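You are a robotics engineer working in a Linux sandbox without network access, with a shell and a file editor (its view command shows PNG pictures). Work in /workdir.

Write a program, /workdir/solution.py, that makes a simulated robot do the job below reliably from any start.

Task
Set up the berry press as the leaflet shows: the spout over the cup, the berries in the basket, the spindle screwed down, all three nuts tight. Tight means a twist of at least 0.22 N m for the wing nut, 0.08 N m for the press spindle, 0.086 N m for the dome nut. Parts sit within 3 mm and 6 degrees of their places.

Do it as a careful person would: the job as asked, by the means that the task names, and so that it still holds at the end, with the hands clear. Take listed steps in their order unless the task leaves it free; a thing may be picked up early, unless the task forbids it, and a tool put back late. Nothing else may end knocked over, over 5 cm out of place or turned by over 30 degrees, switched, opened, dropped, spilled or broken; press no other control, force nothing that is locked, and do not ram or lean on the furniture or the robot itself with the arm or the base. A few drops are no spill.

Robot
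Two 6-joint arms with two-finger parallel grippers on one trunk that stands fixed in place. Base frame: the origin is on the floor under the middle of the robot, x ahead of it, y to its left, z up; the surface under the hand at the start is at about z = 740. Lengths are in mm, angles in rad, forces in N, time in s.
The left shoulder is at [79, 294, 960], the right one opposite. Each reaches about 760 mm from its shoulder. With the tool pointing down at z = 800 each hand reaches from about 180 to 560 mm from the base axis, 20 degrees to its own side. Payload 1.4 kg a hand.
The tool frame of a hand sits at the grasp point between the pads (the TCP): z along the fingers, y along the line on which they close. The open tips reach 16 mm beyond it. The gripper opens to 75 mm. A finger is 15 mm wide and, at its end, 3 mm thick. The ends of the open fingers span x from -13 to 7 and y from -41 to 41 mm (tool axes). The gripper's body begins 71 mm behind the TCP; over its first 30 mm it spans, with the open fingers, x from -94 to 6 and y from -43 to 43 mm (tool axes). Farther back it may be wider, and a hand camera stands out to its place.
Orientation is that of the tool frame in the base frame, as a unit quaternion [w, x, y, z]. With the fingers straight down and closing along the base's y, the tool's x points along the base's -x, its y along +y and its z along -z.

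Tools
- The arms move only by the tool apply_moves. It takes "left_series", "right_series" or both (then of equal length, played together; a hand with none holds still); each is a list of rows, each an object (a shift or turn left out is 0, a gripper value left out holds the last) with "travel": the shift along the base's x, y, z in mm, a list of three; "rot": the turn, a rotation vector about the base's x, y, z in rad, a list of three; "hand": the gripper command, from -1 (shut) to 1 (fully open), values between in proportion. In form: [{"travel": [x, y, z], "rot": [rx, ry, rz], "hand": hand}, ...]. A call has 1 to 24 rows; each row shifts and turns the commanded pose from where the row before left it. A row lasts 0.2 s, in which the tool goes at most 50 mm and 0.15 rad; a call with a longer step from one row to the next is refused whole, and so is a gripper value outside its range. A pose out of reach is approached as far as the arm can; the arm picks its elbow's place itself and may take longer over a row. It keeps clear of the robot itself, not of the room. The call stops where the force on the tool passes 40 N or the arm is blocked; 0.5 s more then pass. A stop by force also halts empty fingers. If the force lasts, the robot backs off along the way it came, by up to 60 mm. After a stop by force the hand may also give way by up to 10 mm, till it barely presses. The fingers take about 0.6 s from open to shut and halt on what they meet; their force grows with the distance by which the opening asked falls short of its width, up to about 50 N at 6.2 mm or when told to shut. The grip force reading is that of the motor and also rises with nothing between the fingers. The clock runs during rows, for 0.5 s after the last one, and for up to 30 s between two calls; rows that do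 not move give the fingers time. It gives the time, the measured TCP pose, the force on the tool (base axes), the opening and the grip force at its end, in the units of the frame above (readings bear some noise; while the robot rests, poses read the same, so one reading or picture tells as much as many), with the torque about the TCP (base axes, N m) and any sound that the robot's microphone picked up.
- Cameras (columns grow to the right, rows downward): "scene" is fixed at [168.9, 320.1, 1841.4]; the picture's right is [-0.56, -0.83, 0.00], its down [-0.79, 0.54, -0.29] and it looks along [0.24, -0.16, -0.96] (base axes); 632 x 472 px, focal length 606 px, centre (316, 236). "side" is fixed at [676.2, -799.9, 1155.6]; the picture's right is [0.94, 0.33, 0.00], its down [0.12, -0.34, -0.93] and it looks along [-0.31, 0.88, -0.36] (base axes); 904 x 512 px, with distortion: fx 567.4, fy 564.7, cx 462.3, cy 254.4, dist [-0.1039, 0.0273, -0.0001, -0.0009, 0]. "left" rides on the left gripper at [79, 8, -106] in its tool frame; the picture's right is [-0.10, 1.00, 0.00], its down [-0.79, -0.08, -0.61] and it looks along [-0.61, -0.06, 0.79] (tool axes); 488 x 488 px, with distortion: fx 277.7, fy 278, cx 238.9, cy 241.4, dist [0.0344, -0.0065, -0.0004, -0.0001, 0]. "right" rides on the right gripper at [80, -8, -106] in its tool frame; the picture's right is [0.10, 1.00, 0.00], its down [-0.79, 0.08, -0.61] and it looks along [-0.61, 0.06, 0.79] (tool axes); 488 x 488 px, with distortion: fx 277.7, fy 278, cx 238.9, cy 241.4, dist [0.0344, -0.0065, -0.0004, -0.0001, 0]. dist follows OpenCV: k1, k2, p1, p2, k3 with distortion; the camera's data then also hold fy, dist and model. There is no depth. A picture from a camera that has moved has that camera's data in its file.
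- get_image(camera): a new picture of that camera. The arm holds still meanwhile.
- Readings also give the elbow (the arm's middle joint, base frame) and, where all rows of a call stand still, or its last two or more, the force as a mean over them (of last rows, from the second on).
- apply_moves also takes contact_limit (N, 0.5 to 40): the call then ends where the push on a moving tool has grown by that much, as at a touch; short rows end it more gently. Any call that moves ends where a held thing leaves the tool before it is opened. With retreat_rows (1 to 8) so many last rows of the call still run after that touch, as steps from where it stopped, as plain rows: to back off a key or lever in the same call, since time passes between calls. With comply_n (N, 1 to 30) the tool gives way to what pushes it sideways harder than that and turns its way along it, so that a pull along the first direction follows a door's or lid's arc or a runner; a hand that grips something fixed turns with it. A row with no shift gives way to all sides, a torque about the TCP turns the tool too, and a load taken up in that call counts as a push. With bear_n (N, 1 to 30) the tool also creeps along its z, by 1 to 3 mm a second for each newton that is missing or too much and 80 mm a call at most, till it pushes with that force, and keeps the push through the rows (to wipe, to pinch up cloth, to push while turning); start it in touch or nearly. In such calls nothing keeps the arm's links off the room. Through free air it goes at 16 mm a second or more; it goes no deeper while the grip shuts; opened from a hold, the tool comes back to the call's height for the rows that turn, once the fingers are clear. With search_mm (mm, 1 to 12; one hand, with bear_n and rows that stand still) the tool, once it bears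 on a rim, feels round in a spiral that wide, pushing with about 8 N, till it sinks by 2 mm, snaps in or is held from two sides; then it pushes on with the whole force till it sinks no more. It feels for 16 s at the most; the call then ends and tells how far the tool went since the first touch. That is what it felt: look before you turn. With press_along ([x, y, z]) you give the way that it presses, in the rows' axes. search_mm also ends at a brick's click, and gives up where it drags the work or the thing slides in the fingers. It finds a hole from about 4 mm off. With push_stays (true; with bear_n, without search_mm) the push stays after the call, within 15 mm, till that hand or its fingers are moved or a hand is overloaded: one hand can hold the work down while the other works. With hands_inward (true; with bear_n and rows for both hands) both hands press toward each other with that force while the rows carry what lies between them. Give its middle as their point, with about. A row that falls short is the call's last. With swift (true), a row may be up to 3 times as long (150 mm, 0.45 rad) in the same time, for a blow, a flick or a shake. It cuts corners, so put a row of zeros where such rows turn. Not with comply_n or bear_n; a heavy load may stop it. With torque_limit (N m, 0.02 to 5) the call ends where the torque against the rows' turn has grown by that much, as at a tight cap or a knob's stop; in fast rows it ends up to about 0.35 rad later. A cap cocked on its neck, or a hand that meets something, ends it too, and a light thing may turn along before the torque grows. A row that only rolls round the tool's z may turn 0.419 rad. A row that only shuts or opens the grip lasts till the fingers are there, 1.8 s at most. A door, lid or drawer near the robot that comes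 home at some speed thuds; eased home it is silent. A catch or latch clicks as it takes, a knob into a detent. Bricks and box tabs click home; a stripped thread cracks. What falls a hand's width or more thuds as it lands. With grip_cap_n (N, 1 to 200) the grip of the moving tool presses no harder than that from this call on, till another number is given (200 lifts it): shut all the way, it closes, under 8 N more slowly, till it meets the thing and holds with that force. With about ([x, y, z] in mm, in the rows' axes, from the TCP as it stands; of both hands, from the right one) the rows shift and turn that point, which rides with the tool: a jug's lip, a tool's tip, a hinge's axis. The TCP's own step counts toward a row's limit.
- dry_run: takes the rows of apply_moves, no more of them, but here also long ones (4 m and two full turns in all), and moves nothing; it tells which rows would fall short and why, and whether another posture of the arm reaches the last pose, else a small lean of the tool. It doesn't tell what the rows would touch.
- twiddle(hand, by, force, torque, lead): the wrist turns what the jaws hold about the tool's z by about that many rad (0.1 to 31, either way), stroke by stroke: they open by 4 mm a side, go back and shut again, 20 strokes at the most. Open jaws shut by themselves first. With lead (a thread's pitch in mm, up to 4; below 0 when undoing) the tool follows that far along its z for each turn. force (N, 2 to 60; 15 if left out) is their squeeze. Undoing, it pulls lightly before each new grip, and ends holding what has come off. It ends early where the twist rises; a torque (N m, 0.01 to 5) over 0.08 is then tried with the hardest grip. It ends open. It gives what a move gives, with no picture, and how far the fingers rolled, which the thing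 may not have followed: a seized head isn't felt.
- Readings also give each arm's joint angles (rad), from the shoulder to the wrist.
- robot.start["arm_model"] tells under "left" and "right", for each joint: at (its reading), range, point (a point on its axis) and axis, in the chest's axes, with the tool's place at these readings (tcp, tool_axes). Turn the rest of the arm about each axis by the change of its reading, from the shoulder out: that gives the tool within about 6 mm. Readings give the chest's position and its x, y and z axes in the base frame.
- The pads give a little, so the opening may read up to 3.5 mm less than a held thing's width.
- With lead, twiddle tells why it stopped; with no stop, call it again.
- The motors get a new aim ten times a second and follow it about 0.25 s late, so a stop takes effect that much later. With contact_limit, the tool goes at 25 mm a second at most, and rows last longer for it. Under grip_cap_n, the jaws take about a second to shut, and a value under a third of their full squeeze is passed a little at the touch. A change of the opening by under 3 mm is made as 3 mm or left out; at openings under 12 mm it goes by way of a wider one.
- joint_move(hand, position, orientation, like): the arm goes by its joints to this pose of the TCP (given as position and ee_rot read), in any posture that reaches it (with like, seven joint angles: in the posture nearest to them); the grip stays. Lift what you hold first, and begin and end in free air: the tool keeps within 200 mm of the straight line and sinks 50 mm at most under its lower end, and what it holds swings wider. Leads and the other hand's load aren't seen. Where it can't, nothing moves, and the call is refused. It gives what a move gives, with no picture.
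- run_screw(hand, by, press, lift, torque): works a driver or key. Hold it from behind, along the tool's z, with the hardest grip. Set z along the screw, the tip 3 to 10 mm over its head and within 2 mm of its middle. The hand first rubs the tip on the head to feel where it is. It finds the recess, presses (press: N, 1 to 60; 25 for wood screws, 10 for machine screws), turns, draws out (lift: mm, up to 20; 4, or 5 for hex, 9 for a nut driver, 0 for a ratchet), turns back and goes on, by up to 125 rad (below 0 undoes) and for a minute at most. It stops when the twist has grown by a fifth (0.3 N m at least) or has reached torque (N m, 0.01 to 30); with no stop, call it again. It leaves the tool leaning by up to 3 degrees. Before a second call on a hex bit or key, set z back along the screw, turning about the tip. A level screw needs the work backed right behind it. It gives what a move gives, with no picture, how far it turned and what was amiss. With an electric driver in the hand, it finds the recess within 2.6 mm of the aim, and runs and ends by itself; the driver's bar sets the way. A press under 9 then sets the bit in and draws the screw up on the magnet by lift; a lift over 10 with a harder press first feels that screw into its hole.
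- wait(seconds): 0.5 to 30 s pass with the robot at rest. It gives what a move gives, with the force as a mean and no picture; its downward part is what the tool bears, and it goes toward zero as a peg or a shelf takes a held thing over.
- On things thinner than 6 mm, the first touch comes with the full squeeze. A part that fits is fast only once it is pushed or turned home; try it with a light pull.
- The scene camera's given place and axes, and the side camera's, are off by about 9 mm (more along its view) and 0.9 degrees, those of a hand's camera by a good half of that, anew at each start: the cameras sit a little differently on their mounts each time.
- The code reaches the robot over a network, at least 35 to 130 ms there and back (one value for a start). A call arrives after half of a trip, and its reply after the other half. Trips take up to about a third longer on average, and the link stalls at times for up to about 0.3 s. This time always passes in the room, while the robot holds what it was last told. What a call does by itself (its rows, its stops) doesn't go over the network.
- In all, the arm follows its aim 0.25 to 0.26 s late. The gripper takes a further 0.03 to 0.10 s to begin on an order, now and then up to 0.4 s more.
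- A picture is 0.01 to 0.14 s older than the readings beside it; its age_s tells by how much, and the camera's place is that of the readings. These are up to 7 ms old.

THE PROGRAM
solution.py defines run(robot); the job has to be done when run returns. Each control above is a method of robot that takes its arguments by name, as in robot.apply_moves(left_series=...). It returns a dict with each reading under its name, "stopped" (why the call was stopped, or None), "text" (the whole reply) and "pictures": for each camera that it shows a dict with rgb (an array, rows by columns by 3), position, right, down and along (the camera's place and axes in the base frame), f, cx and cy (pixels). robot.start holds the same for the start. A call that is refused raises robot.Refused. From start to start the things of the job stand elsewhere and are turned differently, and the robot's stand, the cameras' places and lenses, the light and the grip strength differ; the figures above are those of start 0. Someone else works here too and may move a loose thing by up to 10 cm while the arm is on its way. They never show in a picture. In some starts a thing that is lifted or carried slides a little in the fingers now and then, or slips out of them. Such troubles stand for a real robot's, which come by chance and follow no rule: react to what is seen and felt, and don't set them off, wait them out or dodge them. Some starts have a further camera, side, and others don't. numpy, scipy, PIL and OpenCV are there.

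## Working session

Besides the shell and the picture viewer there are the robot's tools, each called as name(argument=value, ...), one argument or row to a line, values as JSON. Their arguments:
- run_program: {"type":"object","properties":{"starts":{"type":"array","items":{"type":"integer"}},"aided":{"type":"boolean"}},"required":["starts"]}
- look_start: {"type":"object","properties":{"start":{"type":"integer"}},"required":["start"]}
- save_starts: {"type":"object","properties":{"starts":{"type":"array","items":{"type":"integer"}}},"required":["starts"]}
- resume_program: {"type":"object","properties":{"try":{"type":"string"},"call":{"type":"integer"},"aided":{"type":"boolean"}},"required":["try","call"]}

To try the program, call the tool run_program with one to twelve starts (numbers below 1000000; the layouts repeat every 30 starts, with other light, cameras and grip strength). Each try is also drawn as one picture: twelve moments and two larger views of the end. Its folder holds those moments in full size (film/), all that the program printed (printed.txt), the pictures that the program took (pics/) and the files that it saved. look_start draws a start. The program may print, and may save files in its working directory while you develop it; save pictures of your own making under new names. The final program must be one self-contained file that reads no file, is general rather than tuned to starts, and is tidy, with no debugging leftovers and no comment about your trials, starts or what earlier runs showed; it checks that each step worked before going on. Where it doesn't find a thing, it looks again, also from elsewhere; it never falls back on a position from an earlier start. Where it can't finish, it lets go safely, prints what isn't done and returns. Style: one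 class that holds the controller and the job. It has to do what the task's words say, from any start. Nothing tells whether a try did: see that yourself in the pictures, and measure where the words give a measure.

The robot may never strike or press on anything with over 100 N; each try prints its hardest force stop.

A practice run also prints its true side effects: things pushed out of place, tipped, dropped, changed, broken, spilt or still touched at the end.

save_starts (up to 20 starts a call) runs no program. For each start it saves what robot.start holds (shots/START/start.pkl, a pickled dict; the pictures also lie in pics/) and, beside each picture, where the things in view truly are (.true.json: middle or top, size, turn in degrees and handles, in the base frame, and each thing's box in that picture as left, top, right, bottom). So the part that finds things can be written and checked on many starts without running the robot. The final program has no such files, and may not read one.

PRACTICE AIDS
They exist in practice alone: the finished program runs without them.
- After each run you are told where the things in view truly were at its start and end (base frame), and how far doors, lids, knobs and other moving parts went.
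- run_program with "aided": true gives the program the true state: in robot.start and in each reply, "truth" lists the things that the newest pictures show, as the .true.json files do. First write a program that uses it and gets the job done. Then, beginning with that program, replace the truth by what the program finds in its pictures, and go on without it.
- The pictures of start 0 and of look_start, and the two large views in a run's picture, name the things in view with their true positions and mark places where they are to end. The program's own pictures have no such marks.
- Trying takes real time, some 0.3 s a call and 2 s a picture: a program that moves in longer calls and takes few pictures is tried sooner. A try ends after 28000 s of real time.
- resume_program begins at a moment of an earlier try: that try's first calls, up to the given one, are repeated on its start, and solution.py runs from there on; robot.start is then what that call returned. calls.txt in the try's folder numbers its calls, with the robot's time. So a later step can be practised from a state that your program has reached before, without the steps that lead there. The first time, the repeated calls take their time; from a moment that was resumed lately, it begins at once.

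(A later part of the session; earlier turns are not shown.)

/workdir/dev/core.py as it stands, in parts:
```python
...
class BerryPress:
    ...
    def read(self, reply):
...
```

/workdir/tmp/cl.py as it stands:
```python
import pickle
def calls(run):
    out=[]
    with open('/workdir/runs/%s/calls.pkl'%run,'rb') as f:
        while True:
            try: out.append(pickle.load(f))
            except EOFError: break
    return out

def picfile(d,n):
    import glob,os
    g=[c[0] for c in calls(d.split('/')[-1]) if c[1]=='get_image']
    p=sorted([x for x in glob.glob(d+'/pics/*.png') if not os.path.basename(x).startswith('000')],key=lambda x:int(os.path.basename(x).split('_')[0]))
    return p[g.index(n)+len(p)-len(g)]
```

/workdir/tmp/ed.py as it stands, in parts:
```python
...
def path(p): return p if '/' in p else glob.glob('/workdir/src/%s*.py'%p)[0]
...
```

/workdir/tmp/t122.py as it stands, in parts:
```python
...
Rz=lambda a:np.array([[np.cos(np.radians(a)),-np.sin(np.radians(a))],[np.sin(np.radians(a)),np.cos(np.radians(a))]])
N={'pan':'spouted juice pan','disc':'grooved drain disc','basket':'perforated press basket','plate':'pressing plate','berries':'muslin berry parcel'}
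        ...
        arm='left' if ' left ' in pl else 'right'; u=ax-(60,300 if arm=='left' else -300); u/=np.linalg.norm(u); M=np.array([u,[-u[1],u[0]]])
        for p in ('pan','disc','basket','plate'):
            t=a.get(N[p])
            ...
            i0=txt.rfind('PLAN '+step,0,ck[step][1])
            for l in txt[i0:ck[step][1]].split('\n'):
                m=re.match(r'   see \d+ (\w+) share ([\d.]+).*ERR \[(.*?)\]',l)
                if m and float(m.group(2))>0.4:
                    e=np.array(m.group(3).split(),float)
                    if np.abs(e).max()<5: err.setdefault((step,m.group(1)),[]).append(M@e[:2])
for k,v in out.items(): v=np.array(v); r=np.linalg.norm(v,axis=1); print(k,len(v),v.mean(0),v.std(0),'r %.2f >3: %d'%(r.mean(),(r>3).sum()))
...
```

```bash
cd /workdir && python3 - <<'EOF'
s=open('tmp/t122.py').read()
s=s.replace("""            for l in txt[i0:ck[step][1]].split('\\n'):
""","""            seg=txt[i0:ck[step][1]]; phase='hover'
            for l in seg.split('\\n'):
                if 'work in' in l: phase='in'
                if l.startswith('   seen'): phase='left'
""").replace("err.setdefault((step,m.group(1)),[])","err.setdefault((step,phase),[])")
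s=s.replace("        for p in ('pan','disc','basket','plate'):","""        if step in ('plate','yoke','dome'):
            loc.setdefault(d,{})[step]=np.array([Rz(-f['yaw'])@(np.array(a[N[p]]['centre'][:2])-ax) for p in ('basket','plate','berries')]),np.array([*f['centre'][:2]])
        for p in ('pan','disc','basket','plate'):""").replace("out={};","loc={}; out={};")
s+='''
for a,b in (('plate','yoke'),('yoke','dome')):
  for moved in (0,1):
    v=np.array([x[b][0]-x[a][0] for x in loc.values() if a in x and b in x and (np.linalg.norm(x[a][1]-x[b][1])>5)==moved])
    if len(v): print(a,b,'moved' if moved else 'still',len(v),np.sqrt((v**2).sum(2).mean(0)))
'''
open('tmp/t123.py','w').write(s)
EOF
python3 tmp/t123.py | grep -v "^("; grep -n "PLAN plate" -A22 runs/057_start179/out.txt | cut -c1-160 | tail -30
```

```text
ERR ('pan', 'hover') 157 [0.48 0.15] [0.83 0.83]
ERR ('pan', 'in') 91 [ 0.56 -0.03] [0.85 1.02]
ERR ('pan', 'left') 60 [ 0.16 -0.04] [0.45 0.55]
ERR ('disc', 'hover') 106 [ 1.36 -0.5 ] [0.98 0.88]
ERR ('disc', 'in') 93 [ 0.8  -0.37] [1.32 0.85]
ERR ('disc', 'left') 46 [ 0.95 -0.35] [0.5  0.59]
ERR ('basket', 'hover') 100 [ 0.57 -0.15] [0.5  0.56]
ERR ('basket', 'in') 101 [ 0.98 -0.07] [0.97 0.97]
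ERR ('basket', 'left') 46 [ 0.57 -0.16] [0.49 0.58]
ERR ('berries', 'hover') 100 [ 1.69 -0.04] [1.08 0.5 ]
ERR ('berries', 'in') 83 [ 2.44 -0.2 ] [1.35 0.44]
ERR ('plate', 'hover') 116 [1.07 0.06] [0.62 0.46]
ERR ('plate', 'in') 82 [1.16 0.03] [1.63 0.44]
ERR ('plate', 'left') 40 [1.25 0.03] [0.67 0.46]
plate yoke still 9 [0. 0. 0.]
plate yoke moved 24 [2.91 2.8  2.61]
yoke dome still 29 [0.56 0.59 0.59]
322:PLAN plate right last lean 42 42 [ 0.83  0.93  1.04  0.49  1.48 -0.08] 443.2
323-   pinpoint [(5.1, array([3.59, 0.98, 0.  ])), (3.1, array([3.57, 1.  , 0.  ]))]
324-   see 0228 plate share 0.59 chi 1.8 [-0.25  0.11 -1.79 -0.1   0.36  0.92] 
325-   touch [ 0.23 -0.04 -0.2 ]
326-   at grasp [ 1.4  -0.55 -0.01 -0.35 -0.68  0.15]
327-   gap 20.7 [ 1.78 -0.73  0.54 -0.38 -0.93  0.15] [ 0.1  0.5 -0.4]
328-   vantage 111 186 [-30.31 -17.5    0.  ]
329-   hunt 0.46 0.62
330-   RECAL [-0.73  0.79  2.42  0.26  0.38  0.17]
331-   see 0239 frame share 0.62 chi 0.2 [-1.73  5.    4.66  0.94  0.47  0.2 ] 
332-   hunt 0.58 0.57
333-   see 0241 frame share 0.58 chi 1.4 [ 1.51 -2.06  0.22  0.05 -0.03 -0.1 ] 
334-   see 0241 basket share 0.62 chi 0.0 [ 0.32  1.37  0.11 -0.02  0.05  0.  ] 
335-   see 0241 plate share 0.54 chi 0.0 [ 3.03  3.85  0.31 -0.19  0.17  0.  ] 
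336-   see 0241 plate share 0.49 chi 0.0 [-1.16 -1.37  0.82  0.77 -0.6  -0.  ] 
337-   line up [-1.41 -4.02  1.34  0.7  -0.6  -0.15]
338-   hunt 0.60 0.59
339-   see 0243 frame share 0.60 chi 0.6 [-0.12 -0.47  0.38  0.04 -0.04 -0.11] 
340-   see 0243 basket share 0.65 chi 0.0 [-2.25 -0.07  0.22 -0.05  0.01 -0.  ] 
341-   see 0243 plate share 0.52 chi 0.0 [ 2.58  3.49  0.34 -0.32  0.38 -0.  ] 
342-   see 0243 plate share 0.61 chi 0.0 [ 0.31  0.09 -0.01  0.   -0.2   0.  ] 
343-   line up [ 1.18  1.82 13.84  1.34 -1.23 -0.11]
344-   see 0245 frame share 0.61 chi 0.5 [-1.01  0.07 -0.64  0.03  0.05  0.07] 
```

```bash
cd /workdir && cat src/p9*; cat > tmp/t124.py <<'EOF'
import glob,pickle,re,numpy as np,os
exec(open('/workdir/tmp/cl.py').read())
np.set_printoptions(precision=1,suppress=True,linewidth=220)
Rz=lambda a:np.array([[np.cos(np.radians(a)),-np.sin(np.radians(a))],[np.sin(np.radians(a)),np.cos(np.radians(a))]])
N={'pan':'spouted juice pan','disc':'grooved drain disc','basket':'perforated press basket','plate':'pressing plate','berries':'muslin berry parcel'}
for d in sorted(glob.glob('runs/05[02]*')):
    if not os.path.exists(d+'/out.txt') or not os.path.exists(d+'/calls.pkl'): continue
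    txt=open(d+'/out.txt').read(); C=calls(d.split('/')[-1])
    ck={m.group(1):int(m.group(2)) for m in re.finditer(r'CHECKPOINT (.*?)_done call (\d+)',txt)}
    if 'yoke' not in ck: continue
    last=None; print(d[5:])
    for c in C:
        if ck['plate']-3<=c[0]<=ck['yoke'] and c[1]=='get_image' and c[3].get('truth'):
            a={t['name']:t for t in c[3]['truth']}
            if 'berry press frame' not in a or N['basket'] not in a or N['pan'] not in a: continue
            f=a['berry press frame']; ax=np.array(f['centre'][:2])+Rz(f['yaw'])@(0,34)
            if last is not None and np.linalg.norm(ax-last)<2: continue
            p=a[N['pan']]
            print('   ',c[0],'move',ax-(ax if last is None else last),'yaw',f['yaw'],'pan',np.array(p['centre'][:2])+Rz(p['yaw'])@(0,16)-ax,p['yaw']-f['yaw'],'basket',np.array(a[N['basket']]['centre'][:2])-ax,(a[N['basket']]['yaw']-f['yaw'])%360); last=ax
EOF
python3 tmp/t124.py | head -90
```

```text
    # ------------------------------------------------------------ moving the frame

    @staticmethod
    def beam_points(spots):
        """The posts and the press axis of a frame at each of these spots, as complex numbers."""
        return (spots[..., :2] @ (1, 1j))[..., None] + np.exp(1j * spots[..., 2:]) * (-POST_X, 0, POST_X)

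    def overreach(self, spots):
        """How far a frame at each of these spots stands beyond where the hands can screw on it."""
        distances = np.min([np.abs(self.beam_points(spots) - complex(*arm.base[:2])) for arm in self.arms], 0)
        return (distances - (437, 475, 437)).max(-1)

    def crowding(self, part, spots):
        """How much too near a frame at each of these spots stands to a part, or to the nearer arm's way there."""
        here = complex(*part.spot[:2])
        base = min((complex(*arm.base[:2]) for arm in self.arms), key=lambda base: abs(here - base))
        points = (self.beam_points(spots) - here) * abs(base - here) / (base - here)
        aside = np.abs(points - np.clip(points.real, 0, max(abs(base - here) - 330, 0)))
        return np.maximum(135 - np.abs(points), 75 - aside).max(-1)

    @staticmethod
    def towed(spot, post, heading, length):
        """The spots of a frame whose post at this x is drawn so far this way: it follows like a trailer."""
        hitch = np.array([post, 15.0])
        bend = wrap(spot[2] + np.arctan2(hitch[1], hitch[0]) - heading)
        yaw = spot[2] - bend + 2 * np.arctan(np.tan(bend / 2) * np.exp(-length / 170))
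        x = spot[0] + post * (np.cos(spot[2]) - np.cos(yaw)) + length * np.cos(heading)
        y = spot[1] + post * (np.sin(spot[2]) - np.sin(yaw)) + length * np.sin(heading)
        return np.where(np.abs(bend)[..., None] < 115 * DEG, np.stack([x, y, yaw], -1), np.nan)

    @staticmethod
    def post_hold(arm, point):
        return pinch(np.array([point[0], point[1], TABLE + 108]), arm.bearing(point), 40 * DEG, 9)

    def plan_pulls(self, measure):
        """The cheapest series of pulls that makes a measure of the frame's spot negative, and the parts in its way."""
        loose = [part for part in self.standing([self.frame]) if part.seat is None]
        outlines = [part.footprint(self.pose_of(part)) for part in loose]
        rims, firsts = np.vstack(outlines) @ (1, 1j), np.cumsum([0, *map(len, outlines[:-1])])
        efforts = np.array([self.take_cost(part) for part in loose])
        prices = np.clip(efforts - 3, 3, 1e3)
        plate, feet = np.array(BASE_PLATE), np.array([80, -80, 40j, -55j])
        headings, lengths = np.meshgrid(np.arange(0, 2 * PI, 12 * DEG), np.arange(0, 261, 20.0), indexing="ij")
        beam, best = [(0.0, self.frame.spot, np.zeros(len(loose), bool), [])], (np.inf,)
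        for _ in range(3):
            options = []
            for (cost, spot, cleared, pulls), post in product(beam, (-POST_X, POST_X)):
                spots = self.towed(spot, post, headings, lengths)
                middle, turn = spots[..., :2] @ (1, 1j), np.exp(1j * spots[..., 2])
                gaps = np.minimum.reduceat(outside(plate, planar((rims - middle[..., None]) * turn[..., None].conj())), firsts, -1)
                struck = cleared | np.logical_or.accumulate(gaps < np.minimum(gaps[:, :1] - 2, 8 + lengths[..., None] / 10), 1)
                brink = outside(self.area, planar(middle[..., None] + turn[..., None] * feet)).max(-1)
                rear = (middle[..., None] + turn[..., None] * (plate @ (1, 1j))).real.min(-1) - STAND[0]
                able = (brink < np.maximum(brink[:, :1], -2)) & (rear > np.minimum(rear[:, :1] - 1, 45))
                able[:, 0] = True
                shortfall = measure(spots)
                costs = cost + 1.5 + lengths / 80 + (struck & ~cleared) @ prices
                for arm in self.arms:
                    way = np.abs(middle + turn * post - complex(*arm.base[:2]))
                    within = np.logical_and.accumulate(able & (way > 260) & (way < 615), 1) & (lengths > 30)
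                    hopes = np.where(within, costs + np.maximum(shortfall + 25, 0) / 12, np.inf)
                    for i, k in enumerate(hopes.argmin(1)):
                        pull = Pull(arm, post, headings[i, k], lengths[i, k], spots[i, :k + 1])
                        options.append((hopes[i, k], shortfall[i, k], costs[i, k], spots[i, k], struck[i, k], pulls + [pull]))
            beam = []
            for hope, shortfall, *state in sorted(options, key=lambda option: option[0]):
                if hope > 500 or len(beam) == 25:
                    break
                if self.can_pull(state[3][-1]):
                    beam.append(state)
                    if shortfall < -8 and hope < best[0]:
                        best = hope, state[3], [part for part, hit in zip(loose, state[2]) if hit]
        if len(best) == 1:
            return [], []
        spot, self.frame.spot = self.frame.spot, best[1][-1].spots[-1]
        blocked = [part for part, effort in zip(loose, efforts) if self.take_cost(part) > max(effort + 1, AWKWARD)]
        self.frame.spot = spot
        return best[1], best[2] + blocked

    def can_pull(self, pull):
        """Whether the hand and the arm have room at both ends of a pull, and for the commands that run ahead of it."""
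        for spot in pull.spots[[0, -1]]:
            frame = flat(*spot)
            tool = self.post_hold(pull.arm, apply(frame, (pull.post, 0, 0)))
            seated = [part for part in self.standing() if part.seat is not None]
            extra = [(self.frame, frame)] + [(part, frame @ part.seat) for part in seated]
            balls = np.vstack([moved_balls(tool, hand_balls(40)), pull.arm.chain(pull.arm.solve(tool))[1]])
            if pull.arm.slack(tool) < 0.05 or self.clearance(balls, [self.frame, *seated], extra).min() < 4:
                return False
        return (ROBOT.distance(balls[:, :3] + 70 * rot_z(pull.heading)[:, 0]) > balls[:, 3]).all()

    def draw(self, pull):
        """Takes the frame by a post, eases its weight and draws it along."""
        arm, way, length = pull.arm, rot_z(pull.heading)[:, 0], min(pull.length, 140)
        self.visit_press(arm, shifted(self.post_hold(arm, apply(self.pose_of(self.frame), (pull.post, 0, 0))), 50 * UP), 44)
        post = apply(self.look_at_press(arm)[1], (pull.post, 0, 0))
        start = self.post_hold(arm, post)
        self.land(arm, start, self.straight(arm, arm.tool(), shifted(start, 14 * UP), 15), 4)
        self.fingers(arm, 0)
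        force, done, stopped = 10 * UP, 0.0, None
        while not stopped and 9 < arm.gap < 18 and done < length - 6 and norm(force[:2]) < 24:
            goal = self.post_hold(arm, post + min(done + 15, length + 4) * way)
            stopped = self.lean_on(arm, arm.solve(goal), force)
            miss = offset(goal, arm.tool())[:3] * (1, 1, 0)
            force = force + 0.12 * miss + 0.18 * (miss @ way) * way
            done = offset(self.post_hold(arm, post + done * way), arm.tool())[:3] @ -way + done
            dbg("   draw %.0f" % done, force, miss, self.force(arm))
        for _ in range(2):
            self.lean_on(arm, arm.q, 0)
        self.fingers(arm, 44)
        self.frame.spot = self.towed(self.frame.spot, pull.post, pull.heading, done)
        self.unsettle(self.frame, 12, 0.15)
        self.rise(arm, 50)
        self.look_at_press(arm)
        if done < 15:
            raise Trouble("the frame does not follow")

    def lean_on(self, arm, q, force):
        """Eases the commands over to those that hold the readings q with this force. Returns why it stopped, if it did."""
        return self.send(arm, np.linspace(arm.inverse(arm.command), q + arm.push(q, force), 4)[1:])

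    def move_frame(self, measure):
        """Draws the frame till a measure of its spot is negative, if there is a way; what lies in that is set aside."""
        for _ in range(16):
            pulls, in_way = self.plan_pulls(measure) if measure(self.frame.spot) > 0 else ([], [])
            if not pulls:
                return
            dbg("PULLS", self.frame.spot, [(p.arm.name, p.post, round(p.heading / DEG), p.length) for p in pulls], [p.name for p in in_way])
            if in_way:
                rim = self.frame.footprint(pose()) * 1.3 @ (1, 1j)
                self.set_aside(in_way[0], [planar(pull.spots[:, :2] @ [[1], [1j]] + np.exp(1j * pull.spots[:, 2:]) * rim).reshape(-1, 2)
                                           for pull in pulls])
            else:
                self.draw(pulls[0])
        raise Trouble("the frame does not get where it is needed")
050_start114
    226 move [0. 0.] yaw -177.0 pan [-1.5 -0. ] -2.0 basket [-1.8 -0. ] 326.0
    252 move [-21.4  43. ] yaw 160.0 pan [-1.6  0.2] -3.0 basket [-2.4  0.9] 325.0
    278 move [-70.9  89. ] yaw 126.0 pan [-0.6  0.8] -1.0 basket [-0.5  2. ] 328.0
    300 move [-66.3  74.6] yaw 115.0 pan [-0.   0.4] -3.0 basket [-0.2  1.4] 329.0
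050_start116
    223 move [0. 0.] yaw 91.0 pan [-1.   0.6] -1.0 basket [-2.   1.6] 71.0
    251 move [-53.1 118.9] yaw 103.0 pan [ 0.5 -0.7] -1.0 basket [ 1.1 -2.4] 71.0
050_start117
    136 move [0. 0.] yaw -2.0 pan [0.4 1. ] 0.0 basket [-1.2  0. ] 55.0
    158 move [-5.9 18.7] yaw 8.0 pan [-0.5  0.2] 0.0 basket [-0.3 -0.7] 55.0
050_start118
    145 move [0. 0.] yaw -72.0 pan [-1.1  0.4] 0.0 basket [-2.3 -1.5] 315.0
    170 move [-39.6 -25.7] yaw -97.0 pan [-0.9 -0.8] 0.0 basket [-1.7 -1.9] 315.0
050_start119
    240 move [0. 0.] yaw -106.0 pan [-0.2 -0.8] 1.0 basket [-0.7 -0.6] 260.0
050_start120
    132 move [0. 0.] yaw -70.0 pan [-0.8  0.6] -1.0 basket [-1.9  1.4] 3.0
    160 move [-77.5 101. ] yaw -46.0 pan [ 0.2 -0.7] -1.0 basket [ 0.5 -1.6] 1.0
050_start121
    157 move [0. 0.] yaw -34.0 pan [ 0.2 -0.1] -1.0 basket [-1.  -1.2] 304.0
050_start122
    171 move [0. 0.] yaw -101.0 pan [-0.7  0.4] 0.0 basket [-0.4 -0.5] 5.0
050_start123
    135 move [0. 0.] yaw -3.0 pan [-1.2  0. ] 1.0 basket [-2.8  0. ] 166.0
050_start124
    138 move [0. 0.] yaw -102.0 pan [-0.6  0. ] 1.0 basket [-1.3  0.1] 74.0
    165 move [-56.4  80.1] yaw -58.0 pan [0.6 0.7] 1.0 basket [ 1.2 -1. ] 71.0
    189 move [-86.  104.2] yaw -47.0 pan [ 1.6 -0.1] 1.0 basket [ 2.1 -1.2] 71.0
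050_start125
    190 move [0. 0.] yaw 15.0 pan [-0.1 -1.3] -1.0 basket [-1.2 -1.8] 147.0
    215 move [-68.9  22.8] yaw 8.0 pan [-0.2 -0.8] -1.0 basket [-0.3 -2.7] 147.0
052_start126
    226 move [0. 0.] yaw -15.0 pan [-0.9 -0.3] 1.0 basket [-1.8  0.2] 148.0
    253 move [-73.8  95. ] yaw -32.0 pan [-0.8 -0.1] 1.0 basket [-1.  -0.8] 148.0
    277 move [-76.4  53.1] yaw -20.0 pan [ 0.8 -0.9] 0.0 basket [ 1.4 -0.9] 147.0
052_start127
    126 move [0. 0.] yaw 31.0 pan [-1.  -0.6] 1.0 basket [-2.5 -0.1] 218.0
    148 move [-34.   29.4] yaw 57.0 pan [-0.1 -0. ] 1.0 basket [-0.5  0.5] 218.0
052_start128
    141 move [0. 0.] yaw 23.0 pan [-0.5  0.2] 2.0 basket [-1.7 -0.3] 19.0
    169 move [-48.5  56.1] yaw 65.0 pan [1.  0.6] 3.0 basket [1.8 0.6] 20.0
052_start129
    133 move [0. 0.] yaw 174.0 pan [-1.6 -0.1] 2.0 basket [-2.4 -0.2] 137.0
    162 move [-88.2  68.5] yaw 138.0 pan [ 0.5 -1. ] 2.0 basket [-0.2 -2.7] 138.0
    180 move [-22.4  41.8] yaw 121.0 pan [-0.3 -1.2] 2.0 basket [-0.9 -2.5] 138.0
052_start130
    398 move [0. 0.] yaw 78.0 pan [-1.5 -1.3] 2.0 basket [-1.7 -2.1] 206.0
052_start131
    174 move [0. 0.] yaw -91.0 pan [-1.   0.3] 0.0 basket [-2.  -0.4] 22.0
    202 move [-48.  103.6] yaw -62.0 pan [ 0.1 -0.5] 0.0 basket [ 1. -2.] 21.0
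    228 move [-87.   97.5] yaw -36.0 pan [ 0.6 -0.7] -1.0 basket [ 1.  -2.5] 21.0
    248 move [-20.8  41.4] yaw -43.0 pan [ 0.9 -1.4] -1.0 basket [ 0.8 -2.9] 20.0
052_start132
    261 move [0. 0.] yaw -63.0 pan [ 0.4 -0.2] 4.0 basket [-0.3 -0.4] 210.0
052_start133
    154 move [0. 0.] yaw 90.0 pan [0. 0.] 0.0 basket [-1. -1.] 38.0
    184 move [-33.9 122. ] yaw 95.0 pan [ 0.9 -1.4] 0.0 basket [ 0.9 -3. ] 37.0
    203 move [-43.9   5.1] yaw 69.0 pan [-0.2 -1.5] 0.0 basket [-1.3 -3.2] 37.0
052_start134
    162 move [0. 0.] yaw -94.0 pan [-1. -0.] -1.0 basket [-1.9  1.4] 274.0
    189 move [-55.4  90.4] yaw -54.0 pan [ 0.6 -0.8] -1.0 basket [ 1.5 -2. ] 272.0
    214 move [-82.8 115.3] yaw -42.0 pan [ 1.4 -0.8] -2.0 basket [ 2.2 -2.3] 271.0
052_start144
    139 move [0. 0.] yaw -177.0 pan [-0.9 -0. ] 0.0 basket [-2.8 -0. ] 324.0
    165 move [-21.   41.2] yaw 159.0 pan [-0.3  0.7] 1.0 basket [-1.8  1.7] 324.0
    192 move [-74.6  87.7] yaw 122.0 pan [ 0.4 -1.7] 1.0 basket [-0.2 -2. ] 325.0
    214 move [-48.7  88.1] yaw 107.0 pan [ 0.3 -1. ] 1.0 basket [ 0.5 -1.1] 325.0
052_start145
    283 move [0. 0.] yaw 130.0 pan [-1.2  0.6] 0.0 basket [-2.  -0.1] 40.0
```

```bash
cd /workdir && cat src/p6*; grep -n "def go_look" -A32 src/pa*; grep -n "def lose" -A14 src/pa*
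```

```text
    # ------------------------------------------------------------ keeping clear

    def clearance(self, balls, but=(), extra=()):
        """How far each ball (x, y, z, r) is from the table, the things on it and the walls that may border it."""
        points, radii = balls[:, :3], balls[:, 3]
        beyond = np.abs(points) - STAND
        stand = norm(np.maximum(beyond, 0), axis=1) + np.minimum(beyond.max(1), 0) - 12
        x, y, z = apply(inv(self.table), points).T
        gaps = np.minimum(np.min([z, stand, TABLE_HALF[0] - x, TABLE_HALF[1] - y, TABLE_HALF[1] + 110 + y], 0) - radii, 60)
        for part, T in [(part, self.pose_of(part)) for part in self.standing(but)] + list(extra):
            near = norm(points - T[:3, 3], axis=1) - radii < part.size + 40
            if near.any():
                local = apply(inv(T), points[near])
                distances = np.min([solid.distance(local) for solid in part.solids], 0) - 10 * (part.kind == "leaflet")
                gaps[near] = np.minimum(gaps[near], distances - radii[near])
        return gaps

    def room(self, arm, path, gap, but=(), load=True):
        """For each reading of a path, how far the arm, its hand and its load are from anything."""
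        hand = hand_balls(gap)
        if arm.load and load:
            cloud = apply(arm.load_pose, arm.load.cloud)
            hand = np.vstack([hand, np.column_stack([cloud, np.ones(len(cloud))])])
        balls = []
        for q in path:
            T, links = arm.chain(q + arm.error(q))
            balls.append(np.vstack([moved_balls(T, hand), links]))
        return self.clearance(np.vstack(balls), but).reshape(len(path), -1).min(1)

    @staticmethod
    def raised(arm, T, z, slack=0.15):
        """Readings with the tool at height z above T, leant out or drawn back as far as it takes to keep this slack."""
        T = shifted(T, (z - T[2, 3]) * UP)
        outward, aside, _ = rot_z(arm.bearing(T[:3, 3])).T
        choices = np.array(list(product(range(0, 50, 3), range(0, 200, 15))))
        poses = np.array([shifted(turned(T, T[:3, 3], -aside * lean * DEG), -back * outward) for lean, back in choices])
        return arm.solve(poses[np.argmax(np.minimum(arm.slack(poses), slack) - choices @ (3, 1) / 1000)])

    @staticmethod
    def room_wanted(room, way):
        """The room that a path should have after this much way from an end at which it has this room."""
        return np.minimum(18, min(room, 0.7 * room) - 1 + 0.2 * way)

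    def way_up(self, arm, T, gap):
        """The drift to the side, for each mm of height, with which the hand best gets clear of the pose T."""
        heights, options = np.arange(0, 141, 10), []
        for drift in [0, *(0.45 * rot_z(k * PI / 4)[:, 0] for k in range(8))]:
            path = [arm.solve(T), *(self.raised(arm, shifted(T, h * drift), T[2, 3] + h) for h in heights[1:])]
            room = self.room(arm, path, gap)
            options.append(((room - self.room_wanted(room[0], heights))[1:].min(), drift))
            if options[0][0] > 0:
                break
        return max(options, key=lambda option: option[0])[1]

    def route(self, arm, goal, gap):
        """Corner readings of a way to the pose goal (up, across and down again), and whether it is a narrow one."""
        start = arm.tool()
        hang = 16 if arm.load is None else max(16, *(start[2, 3] - apply(start @ arm.load_pose, arm.load.cloud)[:, 2]))
        low, top = TABLE + 85 + hang, max(start[2, 3], goal[2, 3])
        near = norm(offset(goal, start)[:3]) < 70
        heights = [*np.arange(max(low, top), max(top + 90, TABLE + 250 + hang), 20), *np.arange(low - 15, top, -15)]
        ends, best = [(T, self.way_up(arm, T, gap)) for T in (start, goal)], (-15, None)
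        for z in [0] * bool(near) + heights:
            up, down = ([self.raised(arm, shifted(T, min(h - T[2, 3], 140) * drift), h) for h in np.arange(z, T[2, 3] + 8, -30)]
                        for T, drift in ends)
            corners = np.array([arm.q, *up[::-1], *down, arm.solve(goal)])
            path, way = self.resample(arm, corners, 10, 0.1)
            room = self.room(arm, path, gap)
            spare = (room - np.minimum(self.room_wanted(room[0], way), self.room_wanted(room[-1], way[-1] - way))).min()
            if spare >= 0:
                return corners, False
            best = max(best, (spare, corners), key=lambda item: item[0])
        if best[1] is None:
            raise Trouble("no clear way for the %s arm" % arm.name)
        return best[1], True

    @staticmethod
    def resample(arm, corners, mm, rad, ease=False):
        """Readings along the corners, at most so far apart, and the way in mm to each."""
        points = np.array([arm.forward(q)[:3, 3] for q in corners])
        turns = np.abs(np.diff(corners, axis=0)) * (2.2, 2.2, 2, 1.3, 1.3, 1)
        marks = np.append(0, np.cumsum(np.maximum(norm(np.diff(points, axis=0), axis=1) / mm, turns.max(1) / rad) + 1e-6))
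        n = int(marks[-1]) + 1
        ticks = np.arange(n + 1.0)
        if ease:
            ticks = np.unique(np.clip([0.35, *np.arange(1, n - 0.9), n - 0.9, n - 0.4, n - 0.12, n], 0.35, n))
        ticks *= marks[-1] / n
        return np.stack([np.interp(ticks, marks, joint) for joint in corners.T], 1), ticks * mm

    def travel(self, arm, goal, gap=None):
        """Takes the tool to the pose goal on a clear way, and sets the opening once it is under way."""
        for _ in range(3):
            if self.reply[arm.name + "_joint angles"][3] < JOINT_LOW[2]:
                dbg("   UNLOCK", self.reply[arm.name + "_joint angles"])
                arm.command = arm.forward(self.raised(arm, arm.tool(), arm.tool()[2, 3] + 50))
                self.resync(arm)
            corners, narrow = self.route(arm, goal, max(gap or 0, arm.gap))
            slowly = arm.load or narrow or straightness(corners).max() > 0.17
            path = list(self.resample(arm, corners, *((18, 0.15) if slowly else (42, 0.3)), ease=True)[0])
            gaps = [gap if q is path[-1] or norm(offset(arm.tool(q), arm.tool())[:3]) > 50 else None for q in path]
            stopped = self.send(arm, self.commands(arm, path), gaps, swift=True)
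            if stopped and stopped != SHORT:
                reached = norm(np.array(path) - arm.q, axis=1).argmin()
                self.resync(arm)
                self.send(arm, self.commands(arm, path[max(reached - 2, 0):reached][::-1]))
                raise Trouble("the %s arm was stopped: %s" % (arm.name, stopped))
            there = norm(offset(arm.tool(), goal) * (1, 1, 1, 200, 200, 200)) < 22
            if not there:
                dbg("   fell short", show(offset(arm.tool(), goal)), arm.q)
                arm.command = arm.forward(arm.q)
            if arm.calls > 5 or not there:
                self.resync(arm)
            if there:
                return
        raise Trouble("the %s arm fell short" % arm.name)

    def home(self, arm):
        """Where a hand waits: high, drawn in, and as far to its side as the walls allow."""
        for heading in np.arange(50, 0, -12) * DEG * arm.side:
            T = pose(aim(heading, 5 * DEG), arm.base + rot_z(heading) @ (215, 0, 35))
            if self.room(arm, [arm.solve(T)], 75).min() > 35:
                break
        return T

    def park(self, arm):
        if norm(offset(arm.tool(), self.home(arm))[:3]) > 30:
            self.travel(arm, self.home(arm))

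    def make_way(self, arm):
        """Parks the other arm."""
        self.park(self.right if arm is self.left else self.left)

    # ------------------------------------------------------------ choosing holds

    @staticmethod
    def hold_costs(arm, grip, poses, rise):
        """The cost of each hold (grasp, turn) on a part at these poses; infinite where it is out of reach."""
        tools = np.asarray(poses)[..., None, None, :, :] @ grip.grasps
        both = np.array([tools, shifted(tools, rise * UP)])
        slack, q = arm.slack(both).min(0), arm.solve(both)
        lowest = (tools[..., 2, :3] @ BODY[:, :3].T + tools[..., 2, 3:] - BODY[:, 3]).min(-1)
        lean = np.arctan2(-tools[..., 2, 0], -tools[..., 2, 2])
        able = (slack > 0.03) & (np.abs(tools[..., 2, 1]) < 0.15) & (lowest > TABLE + 1.5) & (np.abs(lean) < 72 * DEG)
        cost = ((lean / DEG - 8) / 30) ** 2 + (np.maximum(lean / DEG - 59, 0) / 2.5) ** 2
        cost += 0.15 / np.maximum(slack, 0.03) + 0.1 * q[0, ..., 5] ** 2 + 100 * straightness(q).max(0) ** 2
        return np.where(able, cost + grip.strains[:, None] + arm.wariness(tools), np.inf)

    def clear_hold(self, arm, part, T, grasps, costs, rise, gap):
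        """The cheapest of the grasps that touches nothing else, as (cost, tool pose), or None."""
        best = None
        for turn in np.argsort(costs):
            if not np.isfinite(costs[turn]) or best and costs[turn] > best[0]:
                break
            tool = T @ grasps[turn]
            balls = np.vstack([moved_balls(tool, hand_balls(gap)), arm.chain(arm.inverse(tool))[1]])
            balls = np.vstack([balls + (0, 0, z, 0) for z in np.linspace(0, rise, int(rise / 25) + 2)])
            high = balls[:, 2] - balls[:, 3] > tool[2, 3] - 4
            gaps = self.clearance(balls, [part])
            if gaps.min() > -1.5 and gaps[high].min() > 3:
                sight = np.linspace((0, 0, 0, 6), (*arm.mount[:3, 3], 6), 16)[3:]
                blind = self.clearance(moved_balls(shifted(tool, (rise - 15) * UP), sight), [part]).min() < 0
                option = costs[turn] + 12 / min(gaps[high].min(), 24) + 2.5 * blind, tool
                best = option if best is None or option[0] < best[0] else best
        return best

    def clear_holds(self, arm, part, grip, poses, rise, gap, turn=0):
        """For each grasp its least cost at any of the poses, and the (part's pose, tool's pose) of that.

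        The arm has to be able to give the part this turn, too.
        """
        costs = self.hold_costs(arm, grip, poses, rise)
        if turn:
            costs = np.maximum(costs, self.hold_costs(arm, grip, poses @ pose(rot_z(turn)), rise))
        least, holds = np.full(len(grip.grasps), np.inf), {}
        for k, grasps in enumerate(grip.grasps):
            for i in np.argsort(costs[:, k].min(1)):
                if costs[i, k].min() < least[k]:
                    option = self.clear_hold(arm, part, poses[i], grasps, costs[i, k], rise, gap)
                    if option and option[0] < least[k]:
                        least[k], holds[k] = option[0], (poses[i], option[1])
        return least, holds

    def take_cost(self, part):
        """The least cost at which any hand gets at a part as it lies; infinite if none does."""
        return min((self.clear_holds(arm, part, grip, [self.pose_of(part)], part.lift(grip), grip.open)[0].min()
                    for grip in part.grips for arm in self.arms), default=np.inf)

    def free_spots(self, part, keep_out=()):
        """Poses at which a part may be put down on the table, and a cost for each."""
        grid = np.array([(x, y) for x in range(200, 640, 30) for y in range(-480, 481, 30)], float)
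        taken = [other.footprint(self.pose_of(other)) for other in self.standing([part])] + list(keep_out)
        here, poses, costs = self.pose_of(part)[:2, 3], [], []
        for yaw in np.arange(-PI, PI - 1e-6, 30 * DEG * part.yaws) / part.yaws:
            rim = part.footprint(pose(rot_z(yaw)) @ part.rest)
            points = grid[:, None] + np.vstack([rim, rim.mean(0)])
            free = np.min([outside(outline, points).min(1) for outline in taken], 0)
            for i in np.flatnonzero((free > 18) & (outside(self.area, points).max(1) < -5)):
                poses.append(flat(*grid[i], yaw) @ part.rest)
                costs.append(60 / min(free[i], 70) + norm(grid[i] - here) / 400)
        some = np.argsort(costs)[::len(costs) * part.grip.grasps[..., 0, 0].size // 150000 + 1]
        return np.array(poses)[some], np.array(costs)[some]

    def plan_relay(self, part, grip, takes, ends, spots, spot_costs):
        """The cheapest way to an end over spots on the table, for a part that is first taken with this grip.

        takes and ends are costs for each arm and grasp. A hold is checked for room once it's on the cheapest way.
        Returns the cost, the first hold as (arm, spot, grasp) and its tool pose, or None.
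        """
        turns = {each: np.array([self.hold_costs(arm, each, spots, part.lift(each)) for arm in self.arms])
                 for each in {grip, part.grip}}
        costs, tools = {each: turns[each].min(3) for each in turns}, {}
        for _ in range(1500):
            onward = ends
            for _ in range(3):
                rest = (costs[part.grip] + onward[:, None]).min((0, 2)) + spot_costs + RELAY_COST
                onward = np.minimum(ends, (costs[part.grip] + rest[:, None]).min(1))
            totals = takes[:, None] + costs[grip] + rest[:, None]
            if not np.isfinite(totals.min()):
                break
            i, spot, k = first = np.unravel_index(totals.argmin(), totals.shape)
            way = [(grip, *first)]
            for _ in range(3):
                i, k = np.unravel_index((costs[part.grip][:, spot] + onward).argmin(), onward.shape)
                way.append((part.grip, i, spot, k))
                if onward[i, k] == ends[i, k]:
                    break
                spot = (costs[part.grip][i, :, k] + rest).argmin()
                way.append((part.grip, i, spot, k))
            if tools.keys() >= set(way):
                dbg("   relay", len(way), totals.min())
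                return totals.min(), first, tools[way[0]]
            for each, i, spot, k in set(way) - tools.keys():
                cost, tools[each, i, spot, k] = self.clear_hold(self.arms[i], part, spots[spot], each.grasps[k], turns[each][i, spot, k],
                                                                part.lift(each), each.open) or (np.inf, None)
                costs[each][i, spot, k] = max(costs[each][i, spot, k], cost - 1.5)
        dbg("   no relay")
        return None

    def plan_carry(self, part, ends, keep_out=()):
        """The first leg of the cheapest way to an end, by way of the table where need be.

        ends gives for each arm the cost and the hold of each grasp at the end of the way.
        """
        here, legs, spots = self.pose_of(part), [], None
        for grip in part.grips:
            takes = {arm: self.clear_holds(arm, part, grip, [here], part.lift(grip), grip.open) for arm in self.arms}
            take_costs, end_costs = (np.array([holds[arm][0] for arm in self.arms]) for holds in (takes, ends))
            if grip is part.grip:
                legs += [Leg(takes[arm][0][k] + ends[arm][0][k], arm, grip, inv(here) @ takes[arm][1][k][1], *ends[arm][1][k], True)
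                         for arm in self.arms for k in takes[arm][1] if k in ends[arm][1]]
                if any(leg.cost < RELAY_COST for leg in legs):
                    break
                spots = self.free_spots(part, keep_out)
            relay = self.plan_relay(part, grip, take_costs + 2 * (grip is not part.grip), end_costs, *spots)
            if relay:
                cost, (i, spot, k), tool = relay
                legs.append(Leg(cost, self.arms[i], grip, inv(here) @ takes[self.arms[i]][1][k][1], spots[0][spot], tool, False))
            if legs and grip is part.grip and take_costs.min() < AWKWARD:
                break
        if not legs:
            raise Trouble("no hand can carry the " + part.name)
        return min(legs, key=lambda leg: leg.cost)
86:    def go_look(self, points, chances, eyes, arms=None):
87-        """Takes a hand to where it is likeliest to see a thing that has these chances to be at the points.
88-
89-        It keeps away from the earlier places of the camera in eyes, and adds the new one.
90-        Returns the arm, and how well it sees each point.
91-        """
92-        tall = [part for part in self.standing() if part.top > 100]
93-        lowest = TABLE + (90 if len(tall) == 2 else 240)
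94-        likely = np.argsort(-chances)[:300] if np.sort(chances)[-300:].sum() > 0.8 * chances.sum() else slice(0, None, 4)
95-        options = []
96-        for arm in arms or self.arms:
97-            tools = arm.views[arm.views[:, 2, 3] > lowest]
98-            cameras = tools @ arm.mount
99-            fresh = np.prod([1 - 0.9 * np.exp(-(norm(cameras[:, :3, 3] - eye, axis=1) / 120) ** 2) for eye in eyes], 0)
100-            fresh = fresh * (1 - norm(tools[:, :3, 3] - arm.tool()[:3, 3], axis=1) / 3000) * np.exp(-arm.wariness(tools))
101-            options += zip(self.prospects(cameras, points[likely]) @ chances[likely] * fresh, fresh, [arm] * len(tools), tools)
102-        best = (0,)
103-        for hope, fresh, arm, T in sorted(options, key=lambda option: -option[0]):
104-            if hope < 1.15 * best[0] or hope == 0:
105-                break
106-            if self.room(arm, [arm.solve(T)], 75).min() < 35:
107-                continue
108-            eye = apply(T, arm.mount[:3, 3])
109-            shown = self.prospects((T @ arm.mount)[None], points)[0] * ~ROBOT.hides(points, eye)
110-            for part in tall:
111-                back = inv(self.pose_of(part))
112-                local = apply(back, points)
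113-                shown *= ~hidden(part.solids, local, apply(back, eye)) | (norm(local, axis=1).max() < part.size)
114-            best = max(best, (shown[likely] @ chances[likely] * fresh, arm, T, shown, eye), key=lambda option: option[0])
115-        if len(best) == 1:
116-            raise Trouble("no hand can look there")
117-        _, arm, T, shown, eye = best
118-        eyes.append(eye)
178:    def lose(self, part):
179-        """Notes that a part has left a hand or its seat, and may be anywhere near."""
180-        T = self.pose_of(part)
181-        dbg("LOST", part.name, T[:3, 3])
182-        for arm in self.arms:
183-            arm.load = None if arm.load is part else arm.load
184-        part.spot, part.seat = np.append(T[:2, 3], yaw_of(T)), None
185-        part.trust, part.caught, part.fell = 0, False, True
186-        part.lie(0)
187-
188-    def find_again(self, parts):
189-        """Looks for parts that aren't where they were thought to be. What isn't found may have tipped over."""
190-        for part in parts:
191-            part.trust = 0
192-            self.unsettle(part, 60, 1)
```

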